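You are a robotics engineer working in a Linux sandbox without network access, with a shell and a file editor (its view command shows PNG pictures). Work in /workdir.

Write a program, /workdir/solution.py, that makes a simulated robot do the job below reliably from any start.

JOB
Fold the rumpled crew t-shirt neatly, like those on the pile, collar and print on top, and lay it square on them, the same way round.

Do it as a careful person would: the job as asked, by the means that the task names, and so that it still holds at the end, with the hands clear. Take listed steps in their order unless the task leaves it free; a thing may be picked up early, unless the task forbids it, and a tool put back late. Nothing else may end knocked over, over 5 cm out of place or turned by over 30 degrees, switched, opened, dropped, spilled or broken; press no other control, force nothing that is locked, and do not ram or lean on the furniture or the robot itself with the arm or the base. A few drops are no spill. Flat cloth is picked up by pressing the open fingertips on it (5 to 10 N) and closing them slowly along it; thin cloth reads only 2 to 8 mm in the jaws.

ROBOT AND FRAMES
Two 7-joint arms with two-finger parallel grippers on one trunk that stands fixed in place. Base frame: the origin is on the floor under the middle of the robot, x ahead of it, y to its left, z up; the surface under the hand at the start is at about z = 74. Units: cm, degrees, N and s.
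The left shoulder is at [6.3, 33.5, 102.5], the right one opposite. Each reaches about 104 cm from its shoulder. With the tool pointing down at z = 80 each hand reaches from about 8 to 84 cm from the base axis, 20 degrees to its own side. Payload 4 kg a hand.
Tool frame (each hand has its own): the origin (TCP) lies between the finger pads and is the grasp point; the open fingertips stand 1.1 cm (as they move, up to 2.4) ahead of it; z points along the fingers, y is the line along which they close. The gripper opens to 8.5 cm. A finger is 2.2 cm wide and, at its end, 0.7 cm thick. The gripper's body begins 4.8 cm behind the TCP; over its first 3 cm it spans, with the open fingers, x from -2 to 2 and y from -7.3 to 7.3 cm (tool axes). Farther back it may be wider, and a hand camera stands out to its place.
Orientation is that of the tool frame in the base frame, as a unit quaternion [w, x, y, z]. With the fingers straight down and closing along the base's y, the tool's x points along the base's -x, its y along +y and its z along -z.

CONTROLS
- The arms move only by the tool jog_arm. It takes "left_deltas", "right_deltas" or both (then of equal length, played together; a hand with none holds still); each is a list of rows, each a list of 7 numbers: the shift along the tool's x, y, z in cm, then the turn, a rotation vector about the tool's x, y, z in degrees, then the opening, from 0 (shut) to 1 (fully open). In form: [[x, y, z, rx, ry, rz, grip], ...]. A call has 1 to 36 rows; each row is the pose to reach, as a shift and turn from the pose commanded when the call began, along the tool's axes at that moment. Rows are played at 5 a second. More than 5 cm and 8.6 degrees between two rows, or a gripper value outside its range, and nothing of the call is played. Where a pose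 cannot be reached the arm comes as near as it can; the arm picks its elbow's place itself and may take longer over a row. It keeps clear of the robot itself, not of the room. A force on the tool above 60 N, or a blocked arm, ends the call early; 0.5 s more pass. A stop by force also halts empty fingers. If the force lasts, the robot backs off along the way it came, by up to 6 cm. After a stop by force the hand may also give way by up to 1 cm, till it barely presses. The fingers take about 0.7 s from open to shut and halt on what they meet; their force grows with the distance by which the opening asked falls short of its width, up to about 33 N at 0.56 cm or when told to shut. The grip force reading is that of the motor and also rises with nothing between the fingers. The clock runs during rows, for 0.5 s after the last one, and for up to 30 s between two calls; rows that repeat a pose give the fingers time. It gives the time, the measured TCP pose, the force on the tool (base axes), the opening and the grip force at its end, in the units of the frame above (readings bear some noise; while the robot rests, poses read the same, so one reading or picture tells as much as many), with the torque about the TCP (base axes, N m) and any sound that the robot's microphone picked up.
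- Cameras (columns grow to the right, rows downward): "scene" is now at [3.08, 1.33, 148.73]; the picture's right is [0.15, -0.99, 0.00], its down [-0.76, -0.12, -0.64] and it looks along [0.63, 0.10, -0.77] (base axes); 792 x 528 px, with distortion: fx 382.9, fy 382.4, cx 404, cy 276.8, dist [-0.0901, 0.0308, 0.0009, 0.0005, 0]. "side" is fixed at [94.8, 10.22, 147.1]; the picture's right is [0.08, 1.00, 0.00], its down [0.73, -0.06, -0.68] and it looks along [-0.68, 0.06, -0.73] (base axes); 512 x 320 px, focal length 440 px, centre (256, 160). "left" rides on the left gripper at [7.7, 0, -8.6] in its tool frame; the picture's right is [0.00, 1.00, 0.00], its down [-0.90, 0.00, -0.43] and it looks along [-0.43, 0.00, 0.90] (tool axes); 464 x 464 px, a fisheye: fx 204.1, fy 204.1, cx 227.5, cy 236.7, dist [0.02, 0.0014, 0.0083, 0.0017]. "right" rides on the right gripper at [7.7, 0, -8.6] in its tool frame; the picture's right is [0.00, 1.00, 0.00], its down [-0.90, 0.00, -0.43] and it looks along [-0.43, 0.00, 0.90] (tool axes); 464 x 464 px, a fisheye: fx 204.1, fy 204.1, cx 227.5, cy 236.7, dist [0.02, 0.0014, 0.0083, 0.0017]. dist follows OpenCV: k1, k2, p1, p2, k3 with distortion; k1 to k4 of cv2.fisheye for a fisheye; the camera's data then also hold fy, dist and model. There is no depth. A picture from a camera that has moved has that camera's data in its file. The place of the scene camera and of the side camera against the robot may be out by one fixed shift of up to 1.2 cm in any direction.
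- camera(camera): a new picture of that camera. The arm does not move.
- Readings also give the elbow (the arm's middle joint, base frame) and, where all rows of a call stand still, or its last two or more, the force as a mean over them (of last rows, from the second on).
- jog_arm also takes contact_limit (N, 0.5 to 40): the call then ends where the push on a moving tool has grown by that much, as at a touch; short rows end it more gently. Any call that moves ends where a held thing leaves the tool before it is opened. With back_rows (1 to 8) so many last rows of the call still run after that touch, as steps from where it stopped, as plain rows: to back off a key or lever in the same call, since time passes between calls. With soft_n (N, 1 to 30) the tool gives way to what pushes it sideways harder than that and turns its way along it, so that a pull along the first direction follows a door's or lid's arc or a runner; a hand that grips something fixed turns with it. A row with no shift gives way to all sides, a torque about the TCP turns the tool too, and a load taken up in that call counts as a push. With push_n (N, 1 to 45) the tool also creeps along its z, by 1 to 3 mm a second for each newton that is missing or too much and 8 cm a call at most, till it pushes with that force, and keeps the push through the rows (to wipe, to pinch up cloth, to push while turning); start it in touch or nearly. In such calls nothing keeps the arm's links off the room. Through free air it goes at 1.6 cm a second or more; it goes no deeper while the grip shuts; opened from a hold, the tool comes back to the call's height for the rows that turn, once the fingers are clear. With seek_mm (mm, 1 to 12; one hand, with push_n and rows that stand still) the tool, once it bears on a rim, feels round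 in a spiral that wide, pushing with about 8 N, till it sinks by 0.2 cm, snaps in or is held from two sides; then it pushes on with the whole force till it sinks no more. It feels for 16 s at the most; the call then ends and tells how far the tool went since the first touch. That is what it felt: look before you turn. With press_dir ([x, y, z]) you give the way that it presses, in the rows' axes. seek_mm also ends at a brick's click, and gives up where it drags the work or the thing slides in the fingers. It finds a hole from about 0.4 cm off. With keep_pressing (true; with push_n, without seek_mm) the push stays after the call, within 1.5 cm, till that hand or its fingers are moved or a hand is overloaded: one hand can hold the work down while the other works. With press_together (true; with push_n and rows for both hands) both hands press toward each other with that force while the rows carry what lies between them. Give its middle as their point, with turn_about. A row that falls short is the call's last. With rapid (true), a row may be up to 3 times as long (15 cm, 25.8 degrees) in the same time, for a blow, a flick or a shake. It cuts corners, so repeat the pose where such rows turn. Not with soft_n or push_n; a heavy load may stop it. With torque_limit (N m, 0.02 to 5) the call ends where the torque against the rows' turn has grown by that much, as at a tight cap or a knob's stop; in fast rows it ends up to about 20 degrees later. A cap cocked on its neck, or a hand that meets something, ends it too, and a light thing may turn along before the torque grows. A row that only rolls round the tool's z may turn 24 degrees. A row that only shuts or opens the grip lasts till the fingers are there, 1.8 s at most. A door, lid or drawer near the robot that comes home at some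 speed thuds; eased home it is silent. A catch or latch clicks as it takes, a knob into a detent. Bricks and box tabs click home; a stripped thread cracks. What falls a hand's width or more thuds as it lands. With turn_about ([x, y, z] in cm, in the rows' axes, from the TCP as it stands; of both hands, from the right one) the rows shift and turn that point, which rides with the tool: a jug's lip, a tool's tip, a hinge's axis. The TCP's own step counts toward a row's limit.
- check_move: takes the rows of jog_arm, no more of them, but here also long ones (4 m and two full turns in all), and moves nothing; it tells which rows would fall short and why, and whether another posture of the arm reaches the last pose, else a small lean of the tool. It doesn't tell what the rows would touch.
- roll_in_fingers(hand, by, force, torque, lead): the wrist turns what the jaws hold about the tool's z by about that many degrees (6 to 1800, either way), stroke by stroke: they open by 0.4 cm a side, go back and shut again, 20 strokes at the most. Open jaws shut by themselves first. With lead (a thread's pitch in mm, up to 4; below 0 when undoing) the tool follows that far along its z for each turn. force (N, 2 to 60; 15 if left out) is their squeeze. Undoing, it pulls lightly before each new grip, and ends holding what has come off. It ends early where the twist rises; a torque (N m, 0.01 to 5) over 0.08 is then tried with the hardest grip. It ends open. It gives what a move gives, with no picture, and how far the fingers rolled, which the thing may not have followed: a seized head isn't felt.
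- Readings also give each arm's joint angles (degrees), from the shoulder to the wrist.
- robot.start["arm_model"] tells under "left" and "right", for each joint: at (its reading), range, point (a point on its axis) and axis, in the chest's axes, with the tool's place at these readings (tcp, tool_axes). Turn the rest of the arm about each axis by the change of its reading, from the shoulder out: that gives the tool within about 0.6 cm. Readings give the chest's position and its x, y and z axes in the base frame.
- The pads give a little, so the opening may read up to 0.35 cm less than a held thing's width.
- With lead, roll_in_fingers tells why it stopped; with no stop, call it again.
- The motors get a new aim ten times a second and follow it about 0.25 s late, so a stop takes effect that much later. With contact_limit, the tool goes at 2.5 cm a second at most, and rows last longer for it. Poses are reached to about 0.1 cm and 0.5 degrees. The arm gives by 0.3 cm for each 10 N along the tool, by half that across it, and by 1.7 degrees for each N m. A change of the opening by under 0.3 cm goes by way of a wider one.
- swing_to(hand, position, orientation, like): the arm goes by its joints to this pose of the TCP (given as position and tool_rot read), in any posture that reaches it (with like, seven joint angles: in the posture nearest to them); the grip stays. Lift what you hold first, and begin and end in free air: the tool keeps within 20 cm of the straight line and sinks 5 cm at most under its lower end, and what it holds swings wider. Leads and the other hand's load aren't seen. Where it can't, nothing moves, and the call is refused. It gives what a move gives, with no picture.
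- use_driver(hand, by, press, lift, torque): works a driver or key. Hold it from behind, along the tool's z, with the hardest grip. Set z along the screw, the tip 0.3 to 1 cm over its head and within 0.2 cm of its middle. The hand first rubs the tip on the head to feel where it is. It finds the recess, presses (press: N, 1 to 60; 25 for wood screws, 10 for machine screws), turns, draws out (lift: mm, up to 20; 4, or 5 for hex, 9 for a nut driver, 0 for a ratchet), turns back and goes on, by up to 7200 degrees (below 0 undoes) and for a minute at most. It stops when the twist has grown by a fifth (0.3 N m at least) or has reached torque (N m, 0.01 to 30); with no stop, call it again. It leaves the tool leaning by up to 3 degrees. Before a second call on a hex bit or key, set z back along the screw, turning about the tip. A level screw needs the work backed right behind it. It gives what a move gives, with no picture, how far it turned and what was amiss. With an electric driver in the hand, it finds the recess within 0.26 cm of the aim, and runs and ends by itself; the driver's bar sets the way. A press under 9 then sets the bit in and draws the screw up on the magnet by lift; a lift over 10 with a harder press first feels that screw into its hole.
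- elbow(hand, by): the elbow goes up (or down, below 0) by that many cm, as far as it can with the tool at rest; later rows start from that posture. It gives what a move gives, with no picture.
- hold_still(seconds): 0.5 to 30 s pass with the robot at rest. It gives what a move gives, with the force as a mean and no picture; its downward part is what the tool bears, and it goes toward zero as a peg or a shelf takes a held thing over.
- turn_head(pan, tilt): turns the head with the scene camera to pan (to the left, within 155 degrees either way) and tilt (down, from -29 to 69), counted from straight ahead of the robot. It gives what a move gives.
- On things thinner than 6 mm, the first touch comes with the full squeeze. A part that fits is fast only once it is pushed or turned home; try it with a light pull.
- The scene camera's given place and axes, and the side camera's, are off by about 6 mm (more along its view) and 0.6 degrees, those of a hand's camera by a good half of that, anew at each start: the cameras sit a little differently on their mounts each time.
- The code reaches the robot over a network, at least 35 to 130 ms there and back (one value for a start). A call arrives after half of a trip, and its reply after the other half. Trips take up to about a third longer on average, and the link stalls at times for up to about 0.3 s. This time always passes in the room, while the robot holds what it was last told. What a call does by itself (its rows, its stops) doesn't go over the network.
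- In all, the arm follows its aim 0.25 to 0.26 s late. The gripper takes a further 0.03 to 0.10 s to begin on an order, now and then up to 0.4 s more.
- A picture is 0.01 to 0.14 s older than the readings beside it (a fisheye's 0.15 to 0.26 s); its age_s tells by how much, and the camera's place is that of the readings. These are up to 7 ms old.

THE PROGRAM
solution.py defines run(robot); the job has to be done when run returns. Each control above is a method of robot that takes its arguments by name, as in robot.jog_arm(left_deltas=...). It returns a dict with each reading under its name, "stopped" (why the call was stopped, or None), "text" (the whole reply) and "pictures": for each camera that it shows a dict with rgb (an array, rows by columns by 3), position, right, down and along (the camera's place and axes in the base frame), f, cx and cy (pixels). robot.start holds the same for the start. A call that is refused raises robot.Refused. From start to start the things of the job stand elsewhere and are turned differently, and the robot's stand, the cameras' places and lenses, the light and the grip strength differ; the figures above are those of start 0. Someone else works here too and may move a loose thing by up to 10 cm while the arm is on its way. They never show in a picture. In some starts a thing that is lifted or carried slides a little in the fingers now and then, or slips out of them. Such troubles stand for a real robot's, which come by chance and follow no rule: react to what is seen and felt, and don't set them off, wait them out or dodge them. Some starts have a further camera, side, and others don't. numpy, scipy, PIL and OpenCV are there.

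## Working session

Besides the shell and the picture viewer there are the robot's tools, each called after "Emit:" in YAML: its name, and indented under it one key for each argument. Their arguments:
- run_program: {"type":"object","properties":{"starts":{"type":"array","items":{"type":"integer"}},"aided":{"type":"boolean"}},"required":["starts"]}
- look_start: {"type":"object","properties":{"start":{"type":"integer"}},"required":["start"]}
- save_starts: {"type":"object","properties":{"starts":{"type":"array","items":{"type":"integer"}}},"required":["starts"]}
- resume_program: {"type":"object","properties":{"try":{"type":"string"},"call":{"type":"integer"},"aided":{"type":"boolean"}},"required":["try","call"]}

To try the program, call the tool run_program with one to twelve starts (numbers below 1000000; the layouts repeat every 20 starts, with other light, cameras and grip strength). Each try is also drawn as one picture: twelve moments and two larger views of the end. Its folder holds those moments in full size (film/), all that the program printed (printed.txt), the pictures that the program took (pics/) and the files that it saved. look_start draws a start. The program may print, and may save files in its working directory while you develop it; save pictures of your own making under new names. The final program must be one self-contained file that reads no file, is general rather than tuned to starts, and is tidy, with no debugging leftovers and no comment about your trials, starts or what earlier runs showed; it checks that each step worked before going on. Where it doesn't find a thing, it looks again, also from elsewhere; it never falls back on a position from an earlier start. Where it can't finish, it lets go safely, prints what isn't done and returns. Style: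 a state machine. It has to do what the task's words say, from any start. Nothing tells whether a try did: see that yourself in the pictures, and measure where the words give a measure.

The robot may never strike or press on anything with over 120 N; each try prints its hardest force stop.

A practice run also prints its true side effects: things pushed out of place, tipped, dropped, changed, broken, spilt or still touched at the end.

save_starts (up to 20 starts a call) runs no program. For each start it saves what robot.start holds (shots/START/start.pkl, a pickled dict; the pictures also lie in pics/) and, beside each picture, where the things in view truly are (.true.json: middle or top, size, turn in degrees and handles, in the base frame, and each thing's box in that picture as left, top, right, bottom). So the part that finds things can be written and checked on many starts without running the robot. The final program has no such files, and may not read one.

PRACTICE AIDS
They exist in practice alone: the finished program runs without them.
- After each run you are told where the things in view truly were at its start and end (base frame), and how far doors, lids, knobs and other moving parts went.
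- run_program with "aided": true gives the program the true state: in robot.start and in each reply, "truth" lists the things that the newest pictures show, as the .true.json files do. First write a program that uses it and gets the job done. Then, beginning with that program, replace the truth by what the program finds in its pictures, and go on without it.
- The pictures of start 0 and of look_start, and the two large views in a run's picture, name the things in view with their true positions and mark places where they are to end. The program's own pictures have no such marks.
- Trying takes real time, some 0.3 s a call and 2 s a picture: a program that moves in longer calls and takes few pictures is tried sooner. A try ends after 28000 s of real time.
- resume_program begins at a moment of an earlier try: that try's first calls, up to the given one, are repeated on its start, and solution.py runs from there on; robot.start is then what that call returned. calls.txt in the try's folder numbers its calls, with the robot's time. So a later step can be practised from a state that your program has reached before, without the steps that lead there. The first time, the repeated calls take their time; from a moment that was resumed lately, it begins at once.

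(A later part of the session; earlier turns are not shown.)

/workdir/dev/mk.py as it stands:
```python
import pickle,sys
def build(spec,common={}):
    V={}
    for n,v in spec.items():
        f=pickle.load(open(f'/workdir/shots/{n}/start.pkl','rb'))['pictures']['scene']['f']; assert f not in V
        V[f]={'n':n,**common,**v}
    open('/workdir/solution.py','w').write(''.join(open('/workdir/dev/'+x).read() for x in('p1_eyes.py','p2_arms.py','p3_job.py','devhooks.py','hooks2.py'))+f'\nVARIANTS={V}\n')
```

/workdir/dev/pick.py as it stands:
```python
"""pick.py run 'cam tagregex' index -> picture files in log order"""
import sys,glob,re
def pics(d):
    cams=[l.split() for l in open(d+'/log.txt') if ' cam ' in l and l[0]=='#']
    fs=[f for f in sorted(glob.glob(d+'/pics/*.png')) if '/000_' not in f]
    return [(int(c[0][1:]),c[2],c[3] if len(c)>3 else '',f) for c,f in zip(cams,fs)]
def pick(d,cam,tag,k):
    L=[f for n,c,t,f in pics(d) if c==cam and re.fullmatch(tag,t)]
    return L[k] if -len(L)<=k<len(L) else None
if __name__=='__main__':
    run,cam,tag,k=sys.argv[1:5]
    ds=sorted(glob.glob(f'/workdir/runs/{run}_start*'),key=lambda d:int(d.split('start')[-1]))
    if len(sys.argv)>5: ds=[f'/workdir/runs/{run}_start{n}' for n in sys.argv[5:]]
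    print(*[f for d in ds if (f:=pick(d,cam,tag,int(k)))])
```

```bash
cd /workdir; cat solution.py | sed -n 470,940p
```

```text
        if self.take(self.robot.jog_arm(**arguments))["stopped"]:
            raise Trouble(self.reading["stopped"])

    @staticmethod
    def steps(start, goal, step):
        """Poses from start to goal, spaced so that no row shifts or turns too far."""
        marks, effort = np.linspace(0, 1, 31), np.full(30, 1e-6)
        for hand in start:
            poses = [start[hand].blend(goal[hand], share, hand) for share in marks]
            shifts = np.linalg.norm(np.diff([pose.position for pose in poses], axis=0), axis=1)
            turns = Rotation.concatenate([pose.rotation() for pose in poses])
            effort = np.maximum.reduce([effort, shifts / step, np.degrees((turns[:-1].inv() * turns[1:]).magnitude()) / 7.5])
        total = np.r_[0, np.cumsum(effort)]
        shares = np.interp(np.linspace(0, total[-1], int(np.ceil(total[-1])) + 1)[1:], total, marks)
        return [{hand: start[hand].blend(goal[hand], share, hand) for hand in start} for share in shares]

    def row(self, hand, pose):
        back = self.rotation(hand).inv()
        return [*back.apply(pose.position - self.position(hand)).tolist(),
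                *(back * pose.rotation()).as_rotvec(degrees=True).tolist(), float(pose.gap) / FULL_GAP]

    def tuck_elbow(self):
        """Keep the left elbow up and away from the wall."""
        if self.reading["left_elbow"][1] > ELBOW_LIMIT_Y:
            self.take(self.robot.elbow(hand="left", by=15))

    def hover(self, poses):
        self.move({hand: pose.raised(HOVER) for hand, pose in poses.items()})
        self.tuck_elbow()

    def push(self, poses, force, openings):
        """Keep up a push along the fingers while they go through these shares of their gap."""
        self.jog(push_n=force, **{
            hand + "_deltas": [[0, 0, 0, 0, 0, 0, share * pose.gap / FULL_GAP] for share in openings]
            for hand, pose in poses.items()})

    def press(self, poses, force):
        """Set the open fingertips on the cloth and press on it."""
        self.move({hand: pose.raised(1) for hand, pose in poses.items()})
        for _ in range(4):
            self.push(poses, force, [1, 1, 1])
            if all(self.force(hand)[2] > 0.6 * force for hand in poses):
                break

    def pinch(self, poses, force=7):
        """Press the open fingertips on the cloth and close them along it."""
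        self.press(poses, force)
        self.gap.update(dict.fromkeys(poses, 0.0))
        self.push(poses, force, [1, 0])
        self.check_hold(*poses)

    def check_hold(self, *hands):
        for hand in hands:
            if not self.holds(hand):
                raise Trouble(f"the {hand} hand is empty")

    def release(self, *hands, gap=4.0):
        """Open the fingers and draw them back."""
        opened = {hand: Pose(gap=gap) for hand in hands}
        poses = {hand: self.pose(hand) for hand in hands}
        self.move(opened, opened, {hand: Pose(pose.raised(7 if pose.position[2] < 100 else 0).position, lean=pose.lean)
                                   for hand, pose in poses.items()})


class Line:
    """The line of cloth between both hands. It faces a heading, with the left hand on its left.

    yaws are the hands' yaws at heading 0, and splay adds to their leans. With left_outward set,
    the left fingers point away from the line's middle by that angle, and lean across it to reach.
    """

    def __init__(self, arms, yaws, stretch):
        left, right = (arms.pose(hand).raised(-TIP_AHEAD).position for hand in HANDS)
        self.arms, self.yaws = arms, yaws
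        self.span, self.centre = np.linalg.norm(left - right) + stretch, (left + right) / 2
        self.angle = (heading(left - right) + 90) % 360 - 180
        self.splay, self.left_outward = dict.fromkeys(HANDS, np.zeros(2)), None

    def lean(self, hand, tips, angle, tilt):
        if hand == "right" or self.left_outward is None:
            return reach_lean(hand, tips) + tilt * toward(angle) + self.splay[hand]
        for more in range(0, 70, 2):
            lean = self.left_outward * toward(angle + 90) + (tilt - more) * toward(angle)
            wrist = Pose(tips, 0, None, lean).raised(TIP_AHEAD + WRIST_TO_TCP).position
            if np.linalg.norm(wrist - SHOULDER[hand]) <= WRIST_REACH + more / 25:
                break
        return lean

    def leg(self, centre, angle, tilt=0):
        """Both poses for a place of the line, with the fingers tilted toward its heading."""
        ends = {hand: centre + SIDE[hand] * at(self.span / 2 * toward(angle + 90), 0) for hand in HANDS}
        return {hand: Pose(tips, self.yaws[hand] + angle, None, self.lean(hand, tips, angle, tilt)).raised(TIP_AHEAD)
                for hand, tips in ends.items()}

    def carry(self, centre, angle):
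        count = int(abs(angle - self.angle) / 20) + 1
        self.arms.move(*[self.leg(self.centre + share * (centre - self.centre), self.angle + share * (angle - self.angle))
                         for share in np.arange(1, count + 1) / count])
        self.centre, self.angle = np.array(centre, float), angle
        self.arms.check_hold(*HANDS)

    def lift(self, z):
        self.carry(at(self.centre, z), self.angle)

    def tighten(self, force):
        """Draw the hands apart in small steps till the line pulls with this force."""
        for _ in range(10):
            self.arms.move(*6 * [self.leg(self.centre, self.angle)])
            if self.arms.pull(self.angle) > force:
                return
            self.span += 0.7
        raise Trouble("the cloth between the hands stays slack")

    def lay(self, origin, path, step=3.0):
        """Follow a path of (ahead, up, tilt) from an origin, in the upright plane along the heading."""
        self.arms.move(*[self.leg(origin + at(ahead * toward(self.angle), up), self.angle, tilt)
                         for ahead, up, tilt in path], step=step)


# ---------------------------------------------------------------- the job

PARK = {"left": Pose((48, 40, 124), 180), "right": Pose((50, -37, 120), 180)}
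POSTURE = {"left": [-12, 8, -3, 68, 0, 100, 0], "right": [-50, 22, -45, 70, 15, 95, -10]}
INWARD_YAW = {"left": 270, "right": 90}
LEFT_REACH = (GRID[..., 0] > 32) & (GRID[..., 1] < 49) & (np.linalg.norm(GRID - SHOULDER["left"][:2], axis=-1) < 88)
MOST_SPREADS, MOST_HALF_FOLDS, MOST_STROKES, MOST_TROUBLES = 20, 2, 2, 16

SHOULDER_U, SHOULDER_PULL = 22.0, 1.0
FOLD_CENTRE, FOLD_ANGLE = np.array([58.0, 17.0, TABLE_Z]), 40.0
FOLD_PATH = [(-19, 63, 0), (-14, 55, 0), (10, 45, 0), (17, 30, 0), (15, 26, 0), (-9.5, 5, 0), (-11.5, 1.5, 0)]
SIDE_U, SIDE_GAP, SIDE_INSET, ALL_LAYERS = 14.5, 7.5, 2.0, 0.39
PILE_PATH = [(7, 52, 0), (5, 47, 0), (-15.8, 29, 0), (-13.8, 26, 0), (8.2, 7, -30), (11.7, 2.5, -30)]
PAT_SPOTS = [(11, 14), (-11, 14), (-11, -9), (11, -9)]


class Job:
    """A state machine: every state does one step and returns the next state, or None at the end."""

    def __init__(self, robot):
        self.robot, self.arms = robot, Arms(robot)
        self.cast = {name: View.cast_of(picture) for name, picture in robot.start["pictures"].items()}
        self.pile = self.scene = self.shape = self.plan = None
        self.corner_side = self.corner_yaw = None
        self.ready = self.fresh_corner = self.draped = self.on_pile = False
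        self.spreads = self.half_folds = self.strokes = self.troubles = 0

    def run(self):
        state = self.get_ready
        while state:
            print(state.__name__.replace("_", " "))
            try:
                state = state()
            except (Trouble, self.robot.Refused) as trouble:
                print("  trouble:", trouble)
                self.troubles += 1
                if state == self.give_up:
                    return
                state = self.recover if self.troubles <= MOST_TROUBLES else self.give_up

    # ---- shared steps

    def look(self, camera):
        return View(self.robot.camera(camera=camera)["pictures"][camera], self.cast[camera])

    def see_shirt(self, camera, z=TABLE_Z + 0.3):
        return Shape(self.look(camera), self.pile, z)

    def park(self):
        """Take both hands up and aside. The left arm comes back from the right by its joints, clear of the wall."""
        arms, self.ready = self.arms, False
        left = arms.pose("left")
        if left.position[1] < 0:
            arms.move({"left": Pose(at(left.position, max(100, left.position[2])), lean=left.lean), "right": PARK["right"]})
            arms.swing("left", PARK["left"], POSTURE["left"])
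        arms.move(PARK)
        for hand in HANDS:
            if np.abs(np.subtract(arms.reading[hand + "_joint angles"], POSTURE[hand])[:3]).max() > 55:
                arms.swing(hand, PARK[hand], POSTURE[hand])
        arms.tuck_elbow()
        self.ready = True

    def locate_pile(self):
        """Look for the pile with the right hand's camera; if it has not been seen yet, also from elsewhere."""
        self.pile = find_stack(self.look("right")) or self.pile
        for shift in ((6, 12, 6), (-6, -6, 6), (10, -6, 0)):
            if self.pile is None:
                self.arms.move({"right": Pose(np.add(PARK["right"].position, shift))})
                self.pile = find_stack(self.look("right"))
        if self.pile is None:
            raise Trouble("the pile is not in sight")

    def pinch_tip(self, hand, point, direction, yaw):
        """Pinch a corner of the cloth, after a close look at it."""
        self.arms.hover({hand: touch_pose(hand, point, yaw, 4.0)})
        tip = self.see_shirt(hand, TABLE_Z + 1).tip_near(point, direction)
        if tip is None:
            raise Trouble("the corner is not where it was seen")
        self.arms.pinch({hand: touch_pose(hand, tip - 1.4 * direction, yaw, 4.0)})

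    def aim(self, grips, gap):
        """Bring both hands over their (point, yaw, least lean) and correct the points by a close look."""
        self.arms.hover({hand: touch_pose(hand, point, yaw, gap, lean) for hand, (point, yaw, lean) in grips.items()})
        drifts = {hand: self.see_shirt(hand).drift_from(self.shape, grips[hand][0]) for hand in HANDS}
        if all(drift is None for drift in drifts.values()):
            raise Trouble("the shirt is not where it was seen")
        return {hand: touch_pose(hand, point + drifts[OTHER[hand] if drifts[hand] is None else hand], yaw, gap, lean)
                for hand, (point, yaw, lean) in grips.items()}

    def trail_onto_table(self, hand):
        """Lift the shirt clear by one hand and lay it out long, so that a corner points to the right."""
        arms, left = self.arms, hand == "left"
        arms.move({hand: arms.above(hand, 105)})
        arms.move({hand: Pose((54, -10, 140), 180)})
        arms.tuck_elbow()
        self.corner_side, self.draped, self.on_pile = toward(-90), False, False
        arms.move({hand: Pose((54, 10 if left else 0, 149))}, {hand: Pose((60, 42 if left else 25, 84))})
        arms.release(hand)

    # ---- states

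    def get_ready(self):
        for hand in HANDS:
            self.arms.swing(hand, PARK[hand], POSTURE[hand])
        self.arms.take(self.robot.turn_head(pan=3, tilt=46))
        return self.survey

    def survey(self):
        """See how far the shirt has got, and choose the next step."""
        self.park()
        if not self.on_pile:
            self.locate_pile()
        self.scene = self.look("scene")
        self.shape = Shape(self.scene, self.pile)
        if area(self.shape.mask & LEFT_REACH) < 150:
            if self.on_pile:
                return self.inspect
            self.shape = max((self.see_shirt(hand) for hand in HANDS), key=lambda shape: area(shape.mask))
            if area(self.shape.mask & LEFT_REACH) < 150:
                raise Trouble("the shirt is not in sight")
        self.on_pile = False
        self.plan = self.side_fold_plan()
        if self.plan:
            return self.fold_sides_onto_pile
        self.plan = self.shoulder_plan()
        if self.plan and self.half_folds < MOST_HALF_FOLDS:
            return self.fold_in_half
        return self.take_corner if self.spreads < MOST_SPREADS else self.give_up

    def take_corner(self):
        """Pinch a corner of the shirt with the left hand."""
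        point, direction = self.choose_corner()
        # The hand turns the corner till it points to the left, so that it is not twisted.
        turn = (210 - heading(direction)) % 360 - 120
        self.pinch_tip("left", point, direction, np.clip(180 - turn, 15, 300))
        self.corner_yaw = np.clip(self.arms.pose("left").yaw + turn, 150, 210)
        self.corner_side, self.draped, self.fresh_corner = None, False, True
        return self.spread

    def spread(self):
        """Let the opposite corner trail out, take it too, pull the shirt taut and drape it over the table."""
        arms, yaws = self.arms, {"left": self.corner_yaw, "right": 180}
        self.spreads, self.half_folds = self.spreads + 1, 0
        arms.move({"left": arms.above("left", 95)},
                  {"left": Pose((52, 12, 150), yaws["left"]), "right": Pose(gap=4)}, {"left": Pose((60, 43, 119))})
        arms.check_hold("left")

        shape = self.see_shirt("scene")
        trail = shape.cloth_near([52, 0], 28)
        if len(trail) < 30:
            raise Trouble("the shirt does not hang by a corner")
        point = trail[np.argmin(trail[:, 1])]
        direction = unit(unit(point - shape.cloth_near(point, 6).mean(0)) + toward(-90))
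        self.pinch_tip("right", point, direction, nearest_yaw(heading(direction), 200))

        def across(span, x=46, z=126):
            return {hand: Pose((x, min(12, 45 - span / 2) + SIDE[hand] * span / 2, z), yaws[hand]) for hand in HANDS}

        span = np.linalg.norm(arms.position("left") - arms.position("right"))
        arms.move({"right": arms.above("right", 90)}, across(span))
        while arms.pull() < 2.2 and span < 76:
            arms.check_hold(*HANDS)
            span += np.clip(66 - span, 3.5, 6)
            arms.move(across(span))
        span -= 0.8 * max(0.0, arms.pull() - 1.2)
        arms.tuck_elbow()
        self.draped, self.fresh_corner = True, False
        arms.move(across(span, 40, 124), across(span, 82, 85), across(span, 88, 77.5))
        arms.release(*HANDS, gap=5)
        return self.survey

    def fold_in_half(self):
        """Lift the shirt by its shoulders, lay the lower half down and fold the upper half back over it."""
        self.arms.pinch(self.aim(self.plan, 3.5))
        self.corner_side, self.draped, self.half_folds = None, False, self.half_folds + 1
        line = Line(self.arms, {"left": 260, "right": 100}, stretch=-0.5)
        line.lift(98)
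        line.carry(at((56, 14), 137), 0)
        # A line that stays slack ends at a cuff, which is a good corner to spread the shirt from.
        self.fresh_corner = True
        line.tighten(SHOULDER_PULL)
        self.fresh_corner = False
        ahead, up, _ = FOLD_PATH[0]
        line.carry(FOLD_CENTRE + at(ahead * toward(FOLD_ANGLE), up), FOLD_ANGLE)
        self.corner_side = toward(FOLD_ANGLE + 90)
        line.lay(FOLD_CENTRE, FOLD_PATH[1:], step=3.2)
        self.arms.release(*HANDS, gap=3.5)
        return self.survey

    def fold_sides_onto_pile(self):
        """Lift the shirt along one side fold, so that this side hangs behind; lay the other side down first."""
        arms = self.arms
        grips, off_middle = self.plan
        arms.pinch(self.aim(grips, SIDE_GAP), force=9)
        if min(arms.reading[hand + "_finger_gap"] for hand in HANDS) < ALL_LAYERS:
            raise Trouble("the pinch missed the lower layers")
        line = Line(arms, {"left": 90, "right": 95}, stretch=1.0)
        line.splay["right"] = 15 * toward(50)
        line.lift(96)
        # The left hand turns its end backward, so that the folded edge cannot curl over the print.
        line.yaws["left"], line.splay = 72, {"left": 12 * toward(-90), "right": 8 * toward(90)}
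        line.carry(at((58, 12), 128), 10)
        before, now = find_stack(self.scene), find_stack(self.look("scene"))
        if before and now and np.linalg.norm(now.origin - before.origin) > 1.5:
            self.pile = Frame(self.pile.origin + now.origin - before.origin, self.pile.angle + now.angle - before.angle)
        origin, angle = at(self.pile.world([0, off_middle - 0.6]), PILE_Z), self.pile.angle - 90
        self.corner_side, self.on_pile, self.strokes = None, True, 0
        line.carry(at((54, -4), 131), 70)
        line.left_outward = 3
        ahead, up, _ = PILE_PATH[0]
        line.carry(origin + at(ahead * toward(angle), up), angle)
        arms.take(self.robot.hold_still(seconds=1.0))
        line.lay(origin, PILE_PATH[1:])
        arms.release(*HANDS, gap=3.5)
        return self.pat_flat

    def pat_flat(self):
        """Press the corners of the folded shirt down."""
        self.park()
        for spot in PAT_SPOTS:
            pose = touch_pose("right", self.pile.world(spot), 180, 3.0, level=PILE_Z + 0.5)
            self.arms.move({"right": pose.raised(9)})
            self.arms.press({"right": pose}, force=6)
            self.arms.move({"right": pose.raised(9)})
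        return self.inspect

    def inspect(self):
        """Check the shirt on the pile from straight above."""
        self.arms.move({"right": Pose(at(self.pile.origin - [9, 0], 120))})
        chart = self.look("right").chart(PILE_Z + 2.3)
        flaw = packet_flaw(chart, self.pile)
        self.plan = None if flaw else find_pleat(chart, self.pile)
        if self.plan is not None and self.strokes < MOST_STROKES:
            return self.stroke_out_pleat
        self.park()
        if flaw is None:
            print("done: the shirt is folded and lies square on the pile")
            return None
        print("  flaw:", flaw)
        return self.give_up if flaw == MISSING or self.spreads > MOST_SPREADS - 5 else self.take_off_pile

    def stroke_out_pleat(self):
        """Set the fingertips on the cloth beyond a pleat and draw it toward the pile's edge."""
        self.strokes += 1
        start = self.pile.local(self.plan) + [0, 1.8]
        pose = touch_pose("right", self.pile.world(start), 180, 3.0, level=PILE_Z + 1.0)
        self.arms.move({"right": pose.raised(9)})
        self.arms.press({"right": pose}, force=3)
        stroke = np.clip(PILE_SIZE[1] / 2 - 1 - start[1], 2, 5) * self.pile.v
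        self.arms.move({"right": Pose(self.arms.position("right") + at(stroke, 0), lean=pose.lean)}, step=1.0)
        self.arms.move({"right": self.arms.above("right", PILE_Z + 12)})
        return self.pat_flat

    def take_off_pile(self):
        """Pinch the shirt's top layers and bring it back to the table."""
        spot = [(-7, 3), (7, 3), (0, 9), (0, -4)][self.troubles % 4]
        pose = {"right": touch_pose("right", self.pile.world(spot), 180, 6.0, level=PILE_Z + 1.0)}
        self.arms.hover(pose)
        self.arms.pinch(pose)
        self.trail_onto_table("right")
        return self.survey

    def recover(self):
        """Put down whatever is still held, and start again from a fresh look; a good corner gets a second try."""
        arms = self.arms
        again, self.fresh_corner = self.fresh_corner and arms.holds("left"), False
        if again:
            arms.release("right")
            arms.move({"right": PARK["right"]})
            return self.spread
        aloft = [hand for hand in HANDS if arms.holds(hand) and arms.position(hand)[2] > TABLE_Z + 14][:1]
        free = [hand for hand in HANDS if hand not in aloft]
        arms.release(*free)
        if aloft:
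            arms.move({hand: PARK[hand] for hand in free})
            self.trail_onto_table(aloft[0])
        return self.survey if self.ready else self.get_ready

    def give_up(self):
        print("NOT DONE: the shirt is not folded and lying square on the pile")
        self.arms.release(*HANDS)
        self.park()

    # ---- reading the shirt's state

    def choose_corner(self):
        """A corner for the left hand to take, and the direction in which it points."""
        mask, side = self.shape.mask, self.corner_side
        if self.draped:
            # It hung from the far corners. The side it shows tells which near corner will bring the print up.
            near = LEFT_REACH & (GRID[..., 0] < GRID[mask][:, 0].max() - 15)
            if (near & mask).any():
                return self.shape.free_corner(near, toward(160 if area(self.shape.print) > 5 else 200))
        if side is None:
            views = [self.look(camera) for camera in ("scene", *HANDS)]
            foot, crown = (np.all([Shape(view, self.pile, TABLE_Z + z).mask for view in views], axis=0) for z in (0.3, 7))
            mask = foot if area(foot) > 0.4 * area(mask) else mask
            middle = GRID[crown if area(crown) > 30 else mask].mean(0)
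        cloth = GRID[mask & LEFT_REACH]
        if not len(cloth):
            raise Trouble("the shirt is out of reach")
        if side is None:
            point = cloth[np.argmax(np.linalg.norm(cloth - middle, axis=1))]
            return point, unit(point - middle)
        point = cloth[np.argmax(cloth @ side)]
        return point, unit(unit(point - self.shape.cloth_near(point, 6).mean(0)) + side)

    def shoulder_plan(self):
        """Where to pinch the shoulders, if the shirt lies open with its print up; else None."""
        shape = self.shape
        if area(shape.mask) < 1400 or area(shape.print) < 0.15 * PRINT_AREA:
            return None
        frame, misfit = find_collar(shape)
        if misfit > 0.55 or not -100 < frame.angle < 60:
            return None
        if np.linalg.norm(frame.local(GRID[shape.print].mean(0)) - [0, PRINT_V]) > 6:
            return None
        grips = {}
        for hand in HANDS:
            inward = frame.angle - SIDE[hand] * 26
            seam = shape.edge_near(frame.world([SIDE[hand] * SHOULDER_U, collar_line(SHOULDER_U)]), toward(inward))
            if seam is None or beyond_pile(self.pile, seam) < 4.5:
                return None
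            grips[hand] = (seam + 1.2 * toward(inward), INWARD_YAW[hand] + inward, 0)
        return grips

    def side_fold_plan(self):
        """Where to pinch a side fold and how far that is off the shirt's middle, if it lies folded in half."""
        fold = find_fold(self.shape, FOLD_ANGLE)
        if fold is None:
            return None
        frame, length = fold
        if abs(length - PILE_SIZE[1]) > 5 or abs(frame.angle - FOLD_ANGLE) > 15 or area(self.shape.mask) < 1550:
            return None
        if min(shoulder_creases(self.shape.creases, frame)) > 0.26:
            return None
        first, last = max(8.0, 2 * length - SHIRT_LENGTH + 4), length - SIDE_INSET
        grips = {"left": (frame.world([-SIDE_U, last]), frame.angle, 0),
                 "right": (frame.world([-SIDE_U, first]), frame.angle + 12, 20)}
        return grips, (first + last - length) / 2


def run(robot):
    Job(robot).run()
```

Emit:
run_program:
  starts: [50003,51124,52250,53371,54493,55614,56735,57858,58981,60108,61225,62359]

```text
start 50003: the program ran to its end; ended at 187 s after 96 calls; force stops 0; side effects: none; picture: runs/018_start50003/film.png
truly, at the start (base frame, cm): blue crew t-shirt middle [57.7, 14.7, 78.4], its own corners (two of the hem, then the upper outer ends) [[48.3, 13.9, 74.4], [58.7, 16.6, 74.2], [49.6, 2.2, 75.2], [50.8, 20.7, 74.1]], the middle of its top edge [68.6, 11.6, 74.5], 12% lying open; folded crew t-shirt middle [56.4, -33.1, 77.7], turned -96.0 degrees; folded crew t-shirt middle [56.9, -33.3, 75.7], turned -99.0 degrees; shirt board middle [56.3, -32.9, 74.4], turned -98.0 degrees
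truly, at the end (base frame, cm): blue crew t-shirt middle [54.9, -33.0, 79.9], its own corners (two of the hem, then the upper outer ends) [[70.1, -30.5, 79.2], [67.9, -42.7, 78.9], [57.6, -32.5, 78.8], [60.6, -36.4, 79.6]], the middle of its top edge [70.4, -35.7, 79.8], 29% lying open; folded crew t-shirt middle [56.4, -33.1, 77.7], turned -96.0 degrees; folded crew t-shirt middle [56.9, -33.3, 75.7], turned -99.0 degrees
get ready
survey
take corner
spread
survey
fold in half
survey
fold sides onto pile
pat flat
inspect
done: the shirt is folded and lies square on the pile

start 51124: the program ran to its end; ended at 177 s after 93 calls; force stops 0; side effects: none; picture: runs/018_start51124/film.png
truly, at the start (base frame, cm): blue crew t-shirt middle [59.3, 10.2, 78.4], its own corners (two of the hem, then the upper outer ends) [[68.7, 11.0, 74.4], [58.3, 8.4, 74.2], [67.4, 22.8, 75.2], [66.2, 4.3, 74.1]], the middle of its top edge [48.4, 13.4, 74.5], 12% lying open; folded crew t-shirt middle [55.9, -33.7, 77.7], turned -100.0 degrees; folded crew t-shirt middle [56.3, -33.4, 75.7], turned -103.0 degrees; shirt board middle [55.8, -33.5, 74.4], turned -102.0 degrees
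truly, at the end (base frame, cm): blue crew t-shirt middle [55.1, -33.3, 79.8], its own corners (two of the hem, then the upper outer ends) [[72.4, -27.4, 78.9], [66.0, -39.1, 79.0], [60.5, -31.6, 78.8], [60.6, -35.5, 79.4]], the middle of its top edge [72.1, -37.5, 78.9], 31% lying open; folded crew t-shirt middle [55.9, -33.7, 77.7], turned -100.0 degrees; folded crew t-shirt middle [56.3, -33.4, 75.7], turned -103.0 degrees
get ready
survey
take corner
spread
survey
fold in half
survey
fold sides onto pile
pat flat
inspect
done: the shirt is folded and lies square on the pile

start 52250: the program ran to its end; ended at 178 s after 94 calls; force stops 0; side effects: none; picture: runs/018_start52250/film.png
truly, at the start (base frame, cm): blue crew t-shirt middle [59.3, 10.2, 78.4], its own corners (two of the hem, then the upper outer ends) [[68.7, 11.0, 74.4], [58.3, 8.4, 74.2], [67.4, 22.8, 75.2], [66.2, 4.3, 74.1]], the middle of its top edge [48.4, 13.4, 74.5], 12% lying open; folded crew t-shirt middle [53.2, -38.9, 77.7], turned -95.0 degrees; folded crew t-shirt middle [53.7, -39.1, 75.7], turned -98.0 degrees; shirt board middle [53.1, -38.6, 74.4], turned -96.0 degrees
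truly, at the end (base frame, cm): blue crew t-shirt middle [52.2, -38.1, 80.0], its own corners (two of the hem, then the upper outer ends) [[67.0, -32.8, 78.9], [62.4, -42.4, 79.2], [56.8, -35.0, 78.8], [60.1, -41.5, 79.4]], the middle of its top edge [70.9, -41.9, 78.9], 30% lying open; folded crew t-shirt middle [53.2, -38.9, 77.7], turned -95.0 degrees; folded crew t-shirt middle [53.7, -39.1, 75.7], turned -98.0 degrees
get ready
survey
take corner
spread
survey
fold in half
survey
fold sides onto pile
pat flat
inspect
done: the shirt is folded and lies square on the pile

start 53371: the program ran to its end; ended at 186 s after 95 calls; force stops 0; side effects: none; picture: runs/018_start53371/film.png
truly, at the start (base frame, cm): blue crew t-shirt middle [57.7, 14.7, 78.4], its own corners (two of the hem, then the upper outer ends) [[48.3, 13.9, 74.4], [58.7, 16.6, 74.2], [49.6, 2.2, 75.2], [50.8, 20.7, 74.1]], the middle of its top edge [68.6, 11.6, 74.5], 12% lying open; folded crew t-shirt middle [53.2, -38.1, 77.7], turned -87.0 degrees; folded crew t-shirt middle [53.6, -37.4, 75.7], turned -89.0 degrees
truly, at the end (base frame, cm): blue crew t-shirt middle [52.9, -38.0, 79.9], its own corners (two of the hem, then the upper outer ends) [[67.5, -30.5, 78.9], [68.2, -42.8, 78.8], [58.0, -36.5, 78.8], [57.3, -40.8, 80.9]], the middle of its top edge [69.5, -37.9, 79.2], 28% lying open; folded crew t-shirt middle [53.2, -38.1, 77.7], turned -87.0 degrees; folded crew t-shirt middle [53.6, -37.4, 75.7], turned -89.0 degrees
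get ready
survey
take corner
spread
survey
fold in half
survey
fold sides onto pile
pat flat
inspect
done: the shirt is folded and lies square on the pile

start 54493: the program ran to its end; ended at 193 s after 97 calls; force stops 0; side effects: none; picture: runs/018_start54493/film.png
truly, at the start (base frame, cm): blue crew t-shirt middle [57.7, 14.7, 78.4], its own corners (two of the hem, then the upper outer ends) [[48.3, 13.9, 74.4], [58.7, 16.6, 74.2], [49.6, 2.2, 75.2], [50.8, 20.7, 74.1]], the middle of its top edge [68.6, 11.6, 74.5], 12% lying open
truly, at the end (base frame, cm): blue crew t-shirt middle [52.5, -35.8, 79.8], its own corners (two of the hem, then the upper outer ends) [[65.4, -32.7, 78.9], [64.8, -42.6, 79.2], [58.7, -32.4, 78.8], [59.4, -39.0, 79.5]], the middle of its top edge [70.5, -37.4, 78.9], 31% lying open; folded crew t-shirt middle [53.9, -36.2, 77.7], turned -92.0 degrees; folded crew t-shirt middle [54.4, -36.2, 75.7], turned -95.0 degrees
get ready
survey
take corner
spread
survey
fold in half
survey
fold sides onto pile
pat flat
inspect
done: the shirt is folded and lies square on the pile

start 55614: the program ran to its end; ended at 182 s after 95 calls; force stops 0; side effects: none; picture: runs/018_start55614/film.png
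truly, at the start (base frame, cm): blue crew t-shirt middle [57.7, 14.7, 78.4], its own corners (two of the hem, then the upper outer ends) [[48.3, 13.9, 74.4], [58.7, 16.6, 74.2], [49.6, 2.2, 75.2], [50.8, 20.7, 74.1]], the middle of its top edge [68.6, 11.6, 74.5], 12% lying open; folded crew t-shirt middle [55.8, -30.5, 77.7], turned -99.0 degrees; folded crew t-shirt middle [56.2, -30.3, 75.7], turned -102.0 degrees; shirt board middle [55.7, -30.3, 74.4], turned -101.0 degrees
truly, at the end (base frame, cm): blue crew t-shirt middle [54.3, -30.4, 80.0], its own corners (two of the hem, then the upper outer ends) [[69.7, -30.0, 78.9], [66.5, -36.7, 78.8], [58.7, -28.5, 78.8], [59.1, -31.3, 80.9]], the middle of its top edge [70.7, -34.8, 78.9], 29% lying open; folded crew t-shirt middle [55.8, -30.5, 77.7], turned -99.0 degrees
get ready
survey
take corner
spread
survey
fold in half
survey
fold sides onto pile
pat flat
inspect
done: the shirt is folded and lies square on the pile

start 56735: the program ran to its end; ended at 184 s after 91 calls; force stops 0; side effects: none; picture: runs/018_start56735/film.png
truly, at the start (base frame, cm): blue crew t-shirt middle [59.3, 10.2, 78.4], its own corners (two of the hem, then the upper outer ends) [[68.7, 11.0, 74.4], [58.3, 8.4, 74.2], [67.4, 22.8, 75.2], [66.2, 4.3, 74.1]], the middle of its top edge [48.4, 13.4, 74.5], 12% lying open; folded crew t-shirt middle [55.7, -38.5, 77.7], turned -88.0 degrees; folded crew t-shirt middle [56.2, -38.0, 75.7], turned -91.0 degrees; shirt board middle [55.5, -38.3, 74.4], turned -90.0 degrees
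truly, at the end (base frame, cm): blue crew t-shirt middle [54.4, -38.2, 79.9], its own corners (two of the hem, then the upper outer ends) [[69.8, -30.7, 79.9], [65.9, -43.7, 78.9], [59.3, -36.0, 78.8], [60.3, -41.2, 79.5]], the middle of its top edge [71.6, -36.7, 78.9], 30% lying open; folded crew t-shirt middle [55.7, -38.5, 77.7], turned -88.0 degrees; folded crew t-shirt middle [56.2, -38.0, 75.7], turned -91.0 degrees
get ready
survey
take corner
spread
survey
fold in half
survey
fold sides onto pile
pat flat
inspect
done: the shirt is folded and lies square on the pile

start 57858: the program ran to its end; ended at 190 s after 95 calls; force stops 0; side effects: none; picture: runs/018_start57858/film.png
truly, at the start (base frame, cm): blue crew t-shirt middle [57.7, 14.7, 78.4], its own corners (two of the hem, then the upper outer ends) [[48.3, 13.9, 74.4], [58.7, 16.6, 74.2], [49.6, 2.2, 75.2], [50.8, 20.7, 74.1]], the middle of its top edge [68.6, 11.6, 74.5], 12% lying open
truly, at the end (base frame, cm): blue crew t-shirt middle [54.4, -35.7, 79.9], its own corners (two of the hem, then the upper outer ends) [[67.1, -34.7, 79.3], [71.4, -46.1, 78.8], [58.6, -33.4, 78.8], [58.4, -35.9, 79.2]], the middle of its top edge [70.7, -33.5, 79.3], 29% lying open; folded crew t-shirt middle [54.8, -35.6, 77.7], turned -84.0 degrees; folded crew t-shirt middle [55.1, -34.6, 75.7], turned -86.0 degrees
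get ready
survey
take corner
spread
survey
fold in half
survey
fold sides onto pile
pat flat
inspect
done: the shirt is folded and lies square on the pile

start 58981: the program ran to its end; ended at 172 s after 93 calls; force stops 0; side effects: none; picture: runs/018_start58981/film.png
truly, at the start (base frame, cm): blue crew t-shirt middle [59.3, 10.2, 78.4], its own corners (two of the hem, then the upper outer ends) [[68.7, 11.1, 74.4], [58.3, 8.4, 74.2], [67.4, 22.8, 75.2], [66.2, 4.3, 74.1]], the middle of its top edge [48.4, 13.4, 74.5], 12% lying open; folded crew t-shirt middle [56.0, -34.1, 77.7], turned -94.0 degrees; folded crew t-shirt middle [56.5, -34.2, 75.7], turned -96.0 degrees; shirt board middle [55.9, -33.8, 74.4], turned -95.0 degrees
truly, at the end (base frame, cm): blue crew t-shirt middle [55.3, -33.6, 79.8], its own corners (two of the hem, then the upper outer ends) [[72.1, -29.9, 79.1], [70.4, -45.2, 78.9], [59.7, -31.8, 78.8], [57.7, -35.4, 79.6]], the middle of its top edge [71.4, -34.5, 79.4], 29% lying open; folded crew t-shirt middle [56.0, -34.1, 77.7], turned -94.0 degrees; folded crew t-shirt middle [56.5, -34.2, 75.7], turned -96.0 degrees
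get ready
survey
take corner
spread
survey
fold in half
survey
fold sides onto pile
pat flat
inspect
done: the shirt is folded and lies square on the pile

start 60108: the program ran to its end; ended at 183 s after 95 calls; force stops 0; side effects: none; picture: runs/018_start60108/film.png
truly, at the start (base frame, cm): blue crew t-shirt middle [57.7, 14.7, 78.4], its own corners (two of the hem, then the upper outer ends) [[48.3, 13.9, 74.4], [58.7, 16.6, 74.2], [49.6, 2.2, 75.2], [50.8, 20.7, 74.1]], the middle of its top edge [68.6, 11.6, 74.5], 12% lying open
truly, at the end (base frame, cm): blue crew t-shirt middle [54.2, -38.3, 79.8], its own corners (two of the hem, then the upper outer ends) [[69.8, -29.4, 79.3], [68.6, -44.5, 78.9], [59.0, -34.7, 78.8], [58.2, -40.7, 79.2]], the middle of its top edge [70.5, -36.4, 79.1], 29% lying open; folded crew t-shirt middle [54.9, -37.9, 77.7], turned -85.0 degrees; folded crew t-shirt middle [55.2, -37.0, 75.7], turned -87.0 degrees
get ready
survey
take corner
spread
survey
fold in half
survey
fold sides onto pile
pat flat
inspect
done: the shirt is folded and lies square on the pile

start 61225: the program ran to its end; ended at 187 s after 96 calls; force stops 0; side effects: none; picture: runs/018_start61225/film.png
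truly, at the start (base frame, cm): blue crew t-shirt middle [57.7, 14.7, 78.4], its own corners (two of the hem, then the upper outer ends) [[48.3, 13.9, 74.4], [58.7, 16.6, 74.2], [49.6, 2.2, 75.2], [50.8, 20.7, 74.1]], the middle of its top edge [68.6, 11.6, 74.5], 12% lying open; folded crew t-shirt middle [51.4, -38.0, 77.7], turned -89.0 degrees; folded crew t-shirt middle [52.0, -37.5, 75.7], turned -91.0 degrees; shirt board middle [51.3, -37.7, 74.4], turned -90.0 degrees
truly, at the end (base frame, cm): blue crew t-shirt middle [51.3, -37.6, 79.9], its own corners (two of the hem, then the upper outer ends) [[66.9, -31.9, 78.9], [65.1, -43.5, 78.9], [55.6, -33.9, 79.0], [55.2, -40.1, 80.6]], the middle of its top edge [68.2, -37.3, 79.2], 29% lying open; folded crew t-shirt middle [51.4, -38.0, 77.7], turned -89.0 degrees; folded crew t-shirt middle [52.0, -37.5, 75.7], turned -91.0 degrees
get ready
survey
take corner
spread
survey
fold in half
survey
fold sides onto pile
pat flat
inspect
done: the shirt is folded and lies square on the pile

start 62359: the program ran to its end; ended at 186 s after 96 calls; force stops 0; side effects: none; picture: runs/018_start62359/film.png
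truly, at the start (base frame, cm): blue crew t-shirt middle [57.7, 14.8, 78.4], its own corners (two of the hem, then the upper outer ends) [[48.3, 13.9, 74.4], [58.7, 16.6, 74.2], [49.6, 2.2, 75.2], [50.8, 20.7, 74.1]], the middle of its top edge [68.6, 11.6, 74.5], 12% lying open; folded crew t-shirt middle [53.6, -37.4, 77.7], turned -94.0 degrees; folded crew t-shirt middle [54.1, -37.5, 75.7], turned -96.0 degrees; shirt board middle [53.4, -37.1, 74.4], turned -95.0 degrees
truly, at the end (base frame, cm): blue crew t-shirt middle [53.4, -37.1, 79.8], its own corners (two of the hem, then the upper outer ends) [[66.2, -36.9, 79.8], [67.3, -46.5, 78.9], [56.6, -34.2, 78.8], [58.5, -40.9, 79.2]], the middle of its top edge [70.4, -38.9, 79.0], 29% lying open; folded crew t-shirt middle [53.6, -37.4, 77.7], turned -94.0 degrees; folded crew t-shirt middle [54.1, -37.5, 75.7], turned -96.0 degrees
get ready
survey
take corner
spread
survey
fold in half
survey
fold sides onto pile
pat flat
inspect
done: the shirt is folded and lies square on the pile
```

```bash
cd /workdir/dev; python3 meas.py 018; cmp /workdir/solution.py /workdir/dev/final_v17.py && echo same; ls /workdir/runs | tail -14
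```

```text
50003 u [-14.4  15.2] v [-15.4  16.5] box [-15.2 -16.4] [15.7 17.1] print [-0.7  1. ] 54 area 955
51124 u [-14.4  14.7] v [-16.3  16.5] box [-14.9 -17.6] [15.3 17.2] print [0.1 0.1] 51 area 956
52250 u [-14.2  12.9] v [-17.   16.7] box [-15.  -18.1] [13.4 17.8] print [-0.9  0.2] 48 area 916
53371 u [-14.1  14.1] v [-15.7  16.3] box [-14.5 -17. ] [14.5 16.7] print [-0.4  0.1] 49 area 903
54493 u [-14.3  14. ] v [-16.7  16.6] box [-14.9 -18. ] [14.6 17.3] print [-0.1 -0.6] 51 area 948
55614 u [-14.   14.4] v [-15.7  16.9] box [-14.7 -16.8] [14.9 18.4] print [0.2 0.2] 50 area 928
56735 u [-14.7  14.4] v [-15.8  16.8] box [-15.3 -17.3] [16.  17.3] print [-1.1  0.5] 50 area 956
57858 u [-14.2  14.9] v [-16.1  16.4] box [-14.8 -17.4] [15.3 16.8] print [-0.5 -0.1] 51 area 946
58981 u [-14.8  14.7] v [-15.8  16.4] box [-15.3 -17. ] [15.2 16.9] print [-0.7  0.8] 49 area 954
60108 u [-14.   15.1] v [-16.4  16.4] box [-14.6 -17.8] [15.4 16.8] print [0.4 0.5] 53 area 956
61225 u [-14.4  13.7] v [-16.4  16.5] box [-14.7 -17.6] [14.  16.8] print [-0.7  1.1] 52 area 910
62359 u [-14.2  14.5] v [-16.5  16.6] box [-15.  -17.7] [15.2 17. ] print [-0.2 -0.4] 51 area 944
same
017_start8677
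017_start9799
018_start50003
018_start51124
018_start52250
018_start53371
018_start54493
018_start55614
018_start56735
018_start57858
018_start58981
018_start60108
018_start61225
018_start62359
```

View /tmp/a.png

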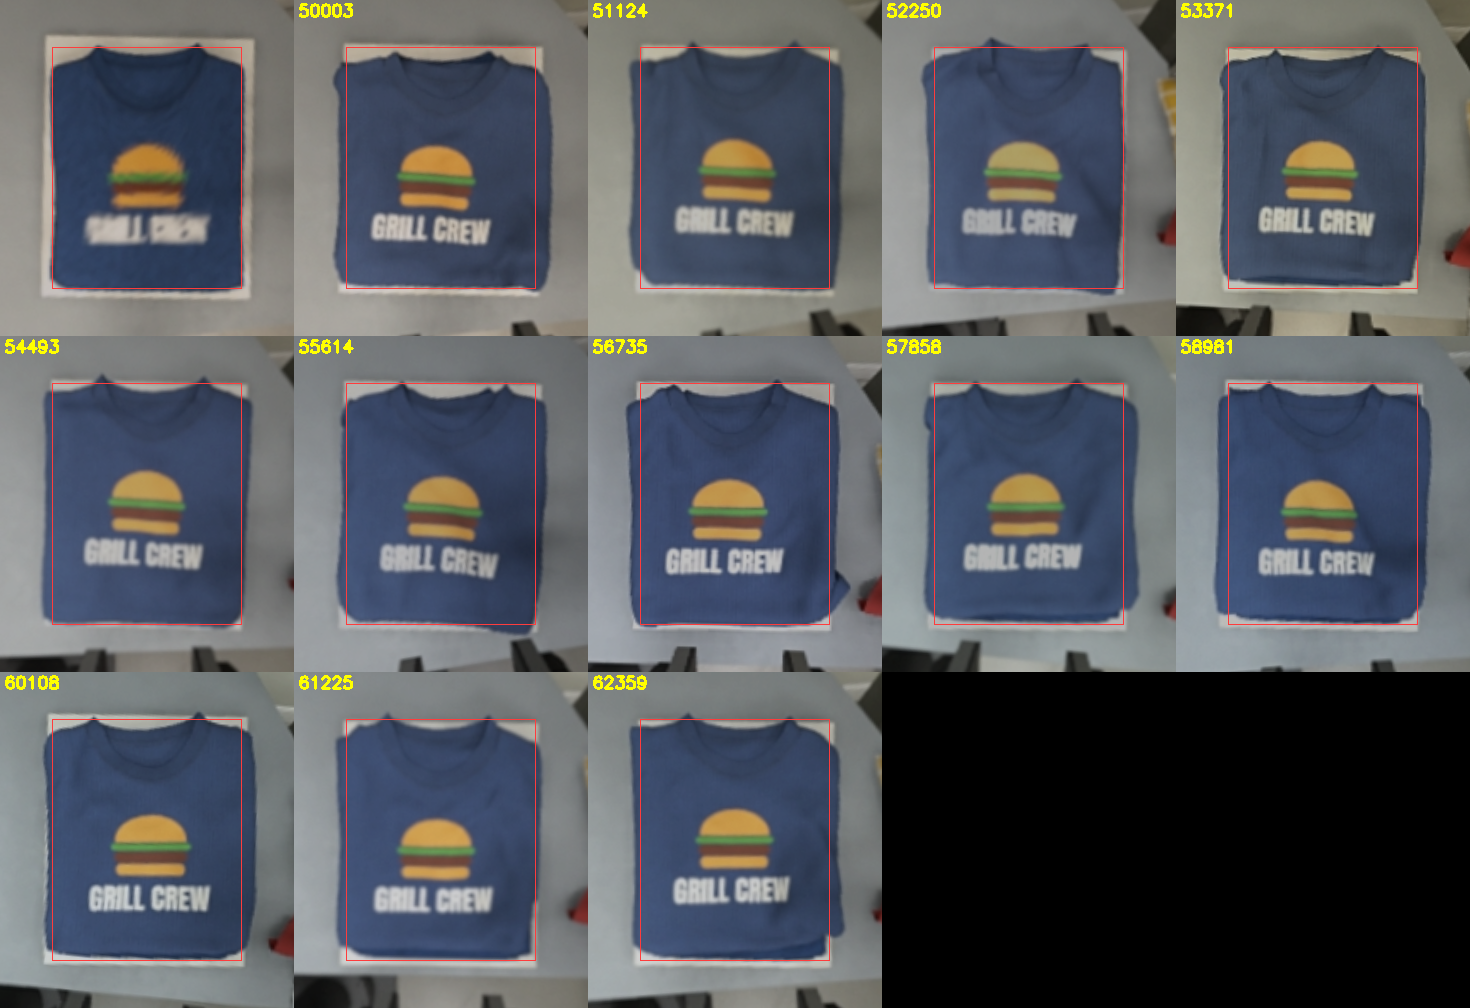

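```bash
cd /workdir/dev; cat mk16.py; cat final.sh; ls; cat meas.py
```

```text
from mk import build
build({0:dict(REJECT=1),1:dict(REJECT=1),3:dict(DROP=(['left'],0)),5:dict(DROP=(['right'],0)),8:dict(SLIP='left'),10:dict(SLIP='left'),
13:dict(DROP=(['left','right'],70)),14:dict(DROP=(['left'],70)),16:dict(DROP=(['right'],10)),20:dict(FORCE_FLAW=1),22:dict(DROP=(['left'],40)),23:dict(DROP=(['left','right'],0))},dict(MOST_SPREADS=9))
cat p0_doc.py p1_eyes.py p2_arms.py p3_job.py > /workdir/solution.py
cam.py
devhooks.py
dry.py
dry2.py
dry5.py
ds.py
e1.py
e13.py
e14.py
e15.py
e17.py
e2.py
e3.py
e4.py
e5.py
fake.py
final.sh
final_v13.py
final_v17.py
hooks2.py
kin.py
lib.py
log.txt
meas.py
mk.py
mk10.py
mk11.py
mk12.py
mk16.py
mk3.py
mk4.py
mk5.py
mk8.py
mkres.py
p0_doc.py
p1_eyes.py
p1_eyes_v13.py
p1_eyes_v16.py
p1_old.py
p1_v10.py
p1_v11.py
p1_v12.py
p1_v5.py
p1_v9.py
p2_arms.py
p2_arms_v13.py
p2_arms_v16.py
p2_old.py
p2_v10.py
p2_v11.py
p2_v12.py
p2_v5.py
p2_v9.py
p3_job.py
p3_job_v13.py
p3_job_v16.py
p3_v10.py
p3_v11.py
p3_v12.py
p3_v9.py
pick.py
pin.py
replay.py
seq.py
sheet.py
sub.py
surv.py
t1.py
t10.py
t11.py
t12.py
t13.py
t14.py
t15.py
t16.py
t17.py
t18.py
t19.py
t2.py
t20.py
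t21.py
t22.py
t3.py
t4.py
t5.py
t6.py
t7.py
t8.py
t9.py
tops.py
v1.py
v2.py
v3.py
v4.py
v5.py
"""meas.py run [starts]: packets in pile coordinates -> /tmp/a.png"""
import sys,glob
exec(open('p1_eyes.py').read())
from cam import load
from pick import pick
from PIL import Image
def rect(v,F,z,s=7):
    U,V=np.meshgrid(np.arange(-21*s,21*s)/s,np.arange(-24*s,24*s)/s)
    P=np.dstack([F.world(np.dstack([U,V])),np.full(U.shape,z)]); c,r,_=v.project(P)
    im=cv2.remap(v.cam['rgb'],c,r,cv2.INTER_LINEAR).astype('f4'); im=np.clip(im*150/np.percentile(im,85),0,255).astype('u1')
    cv2.rectangle(im,(int(7.5*s),int(6.75*s)),(int(34.5*s),int(41.25*s)),(255,60,60),1); return im
if __name__=='__main__':
  run=sys.argv[1]; ds=sorted(glob.glob(f'/workdir/runs/{run}_start*'),key=lambda d:int(d.split('start')[-1]))
  if sys.argv[2:]: ds=[f'/workdir/runs/{run}_start{n}' for n in sys.argv[2:]]
  ims=[]
  for d in ds:
    cast=View.cast_of(load(d+'/pics/000_right'))
    v0=View(load(sorted(glob.glob(d+'/pics/*_right.png'))[1][:-4]),cast); F=find_stack(v0)
    if not ims: ims.append(rect(v0,F,PILE_Z))
    f=sorted(glob.glob(d+'/pics/*_right.png'))[-1]
    v=View(load(f[:-4]),cast); cloth,orange=v.chart(81.)[:2]
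    B=[b for b in blobs(cloth,400) if (b&orange).any()]
    if not B: continue
    uv=F.local(GRID[B[0]]); mid=uv[np.abs(uv[:,1])<12]; c=uv[np.abs(uv[:,0])<9]
    print(d.split('start')[-1],'u',np.percentile(mid[:,0],[.7,99.3]).round(1),'v',np.percentile(c[:,1],[.7,99.3]).round(1),'box',uv.min(0).round(1),uv.max(0).round(1),'print',F.local(GRID[B[0]&orange].mean(0)).round(1),round(area(B[0]&orange)),'area',round(area(B[0])))
    im=rect(v,F,81.); cv2.putText(im,d.split('start')[-1],(4,16),0,.55,(255,255,0),2); ims.append(im)
  while len(ims)%5: ims.append(ims[0]*0)
  Image.fromarray(np.vstack([np.hstack(ims[i:i+5]) for i in range(0,len(ims),5)])).save('/tmp/a.png')
```

```bash
cd /workdir/dev; cat mk.py; cat hooks2.py; ls /workdir/runs | grep ^016
```

```text
import pickle,sys
def build(spec,common={}):
    V={}
    for n,v in spec.items():
        f=pickle.load(open(f'/workdir/shots/{n}/start.pkl','rb'))['pictures']['scene']['f']; assert f not in V
        V[f]={'n':n,**common,**v}
    open('/workdir/solution.py','w').write(''.join(open('/workdir/dev/'+x).read() for x in('p1_eyes.py','p2_arms.py','p3_job.py','devhooks.py','hooks2.py'))+f'\nVARIANTS={V}\n')


def print(*a): _print(*a); log('>>',*a)
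def _wrap(owner,name,after):
    f=getattr(owner,name) if owner else globals()[name]
    def g(*a,**k):
        r=f(*a,**k)
        try: after(r,*a)
        except Exception: log(traceback.format_exc())
        return r
    g.__name__=name
    if owner: setattr(owner,name,g)
    else: globals()[name]=g
def _snap(robot,*cams):
    for c in cams:
        if c in robot.start['pictures']: robot.camera(camera=c)
_wrap(None,'find_collar',lambda r,sh,*a:log('collar',r[0].origin,r[0].angle,r[1],'area',area(sh.mask),'print',area(sh.print),r[0].local(GRID[sh.print].mean(0))))
_wrap(None,'find_fold',lambda r,sh,*a:r and log('fold',r[0].origin,r[0].angle,r[1],'area',area(sh.mask),'print',area(sh.print)))
_wrap(None,'find_stack',lambda r,*a:r and log('pile',float(r.origin[0]),float(r.origin[1]),0,0,r.angle))
_wrap(Shape,'drift_from',lambda r,*a:log('drift',r))
_wrap(Shape,'tip_near',lambda r,s,p,d,*a:log('tip',p,r,heading(d)))
FORCE_FLAW=0; DROP=None
_flaw0=packet_flaw
def packet_flaw(v,p):
    global FORCE_FLAW
    r=_flaw0(v,p); log('flaw',r)
    if FORCE_FLAW: FORCE_FLAW-=1; return 'forced'
    return r
_carry0=Line.carry
def _carry(s,c,a):
    global DROP
    _carry0(s,c,a)
    if DROP and DROP[1]==a:
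        hs=DROP[0]; DROP=None; s.arms.move(*[{h:Pose(gap=3) for h in hs}]*2); raise Trouble('injected drop')
Line.carry=_carry
_wrap(Job,'inspect',lambda r,s:_snap(s.robot,'scene'))
SLIP=None
_pull0=Arms.pull
def _pull(s,*a):
    global SLIP
    if SLIP and not a:
        h=SLIP; SLIP=None; s.move(*[{h:Pose(gap=3)}]*2); raise Trouble('injected slip')
    return _pull0(s,*a)
Arms.pull=_pull
_wrap(Arms,'pull',lambda r,*a:log('pull',float(r)))
_wrap(None,'shoulder_creases',lambda r,*a:log('creases',np.array(r,float)))
REJECT=0
_sp0=Job.shoulder_plan
def _sp(s):
    global REJECT
    r=_sp0(s)
    if r and REJECT: REJECT-=1; log('injected reject'); return None
    return r
Job.shoulder_plan=_sp
_wrap(None,'find_pleat',lambda r,*a:log('pleat',r))
def run(robot):
    V=VARIANTS.get(robot.start['pictures']['scene']['f'],{}); log(V); globals().update(V)
    try: Job(Logged(robot)).run()
    except Exception: log(traceback.format_exc()); _print('crash')
016_start0
016_start1
016_start10
016_start13
016_start14
016_start16
016_start20
016_start22
016_start23
016_start3
016_start5
016_start8
```

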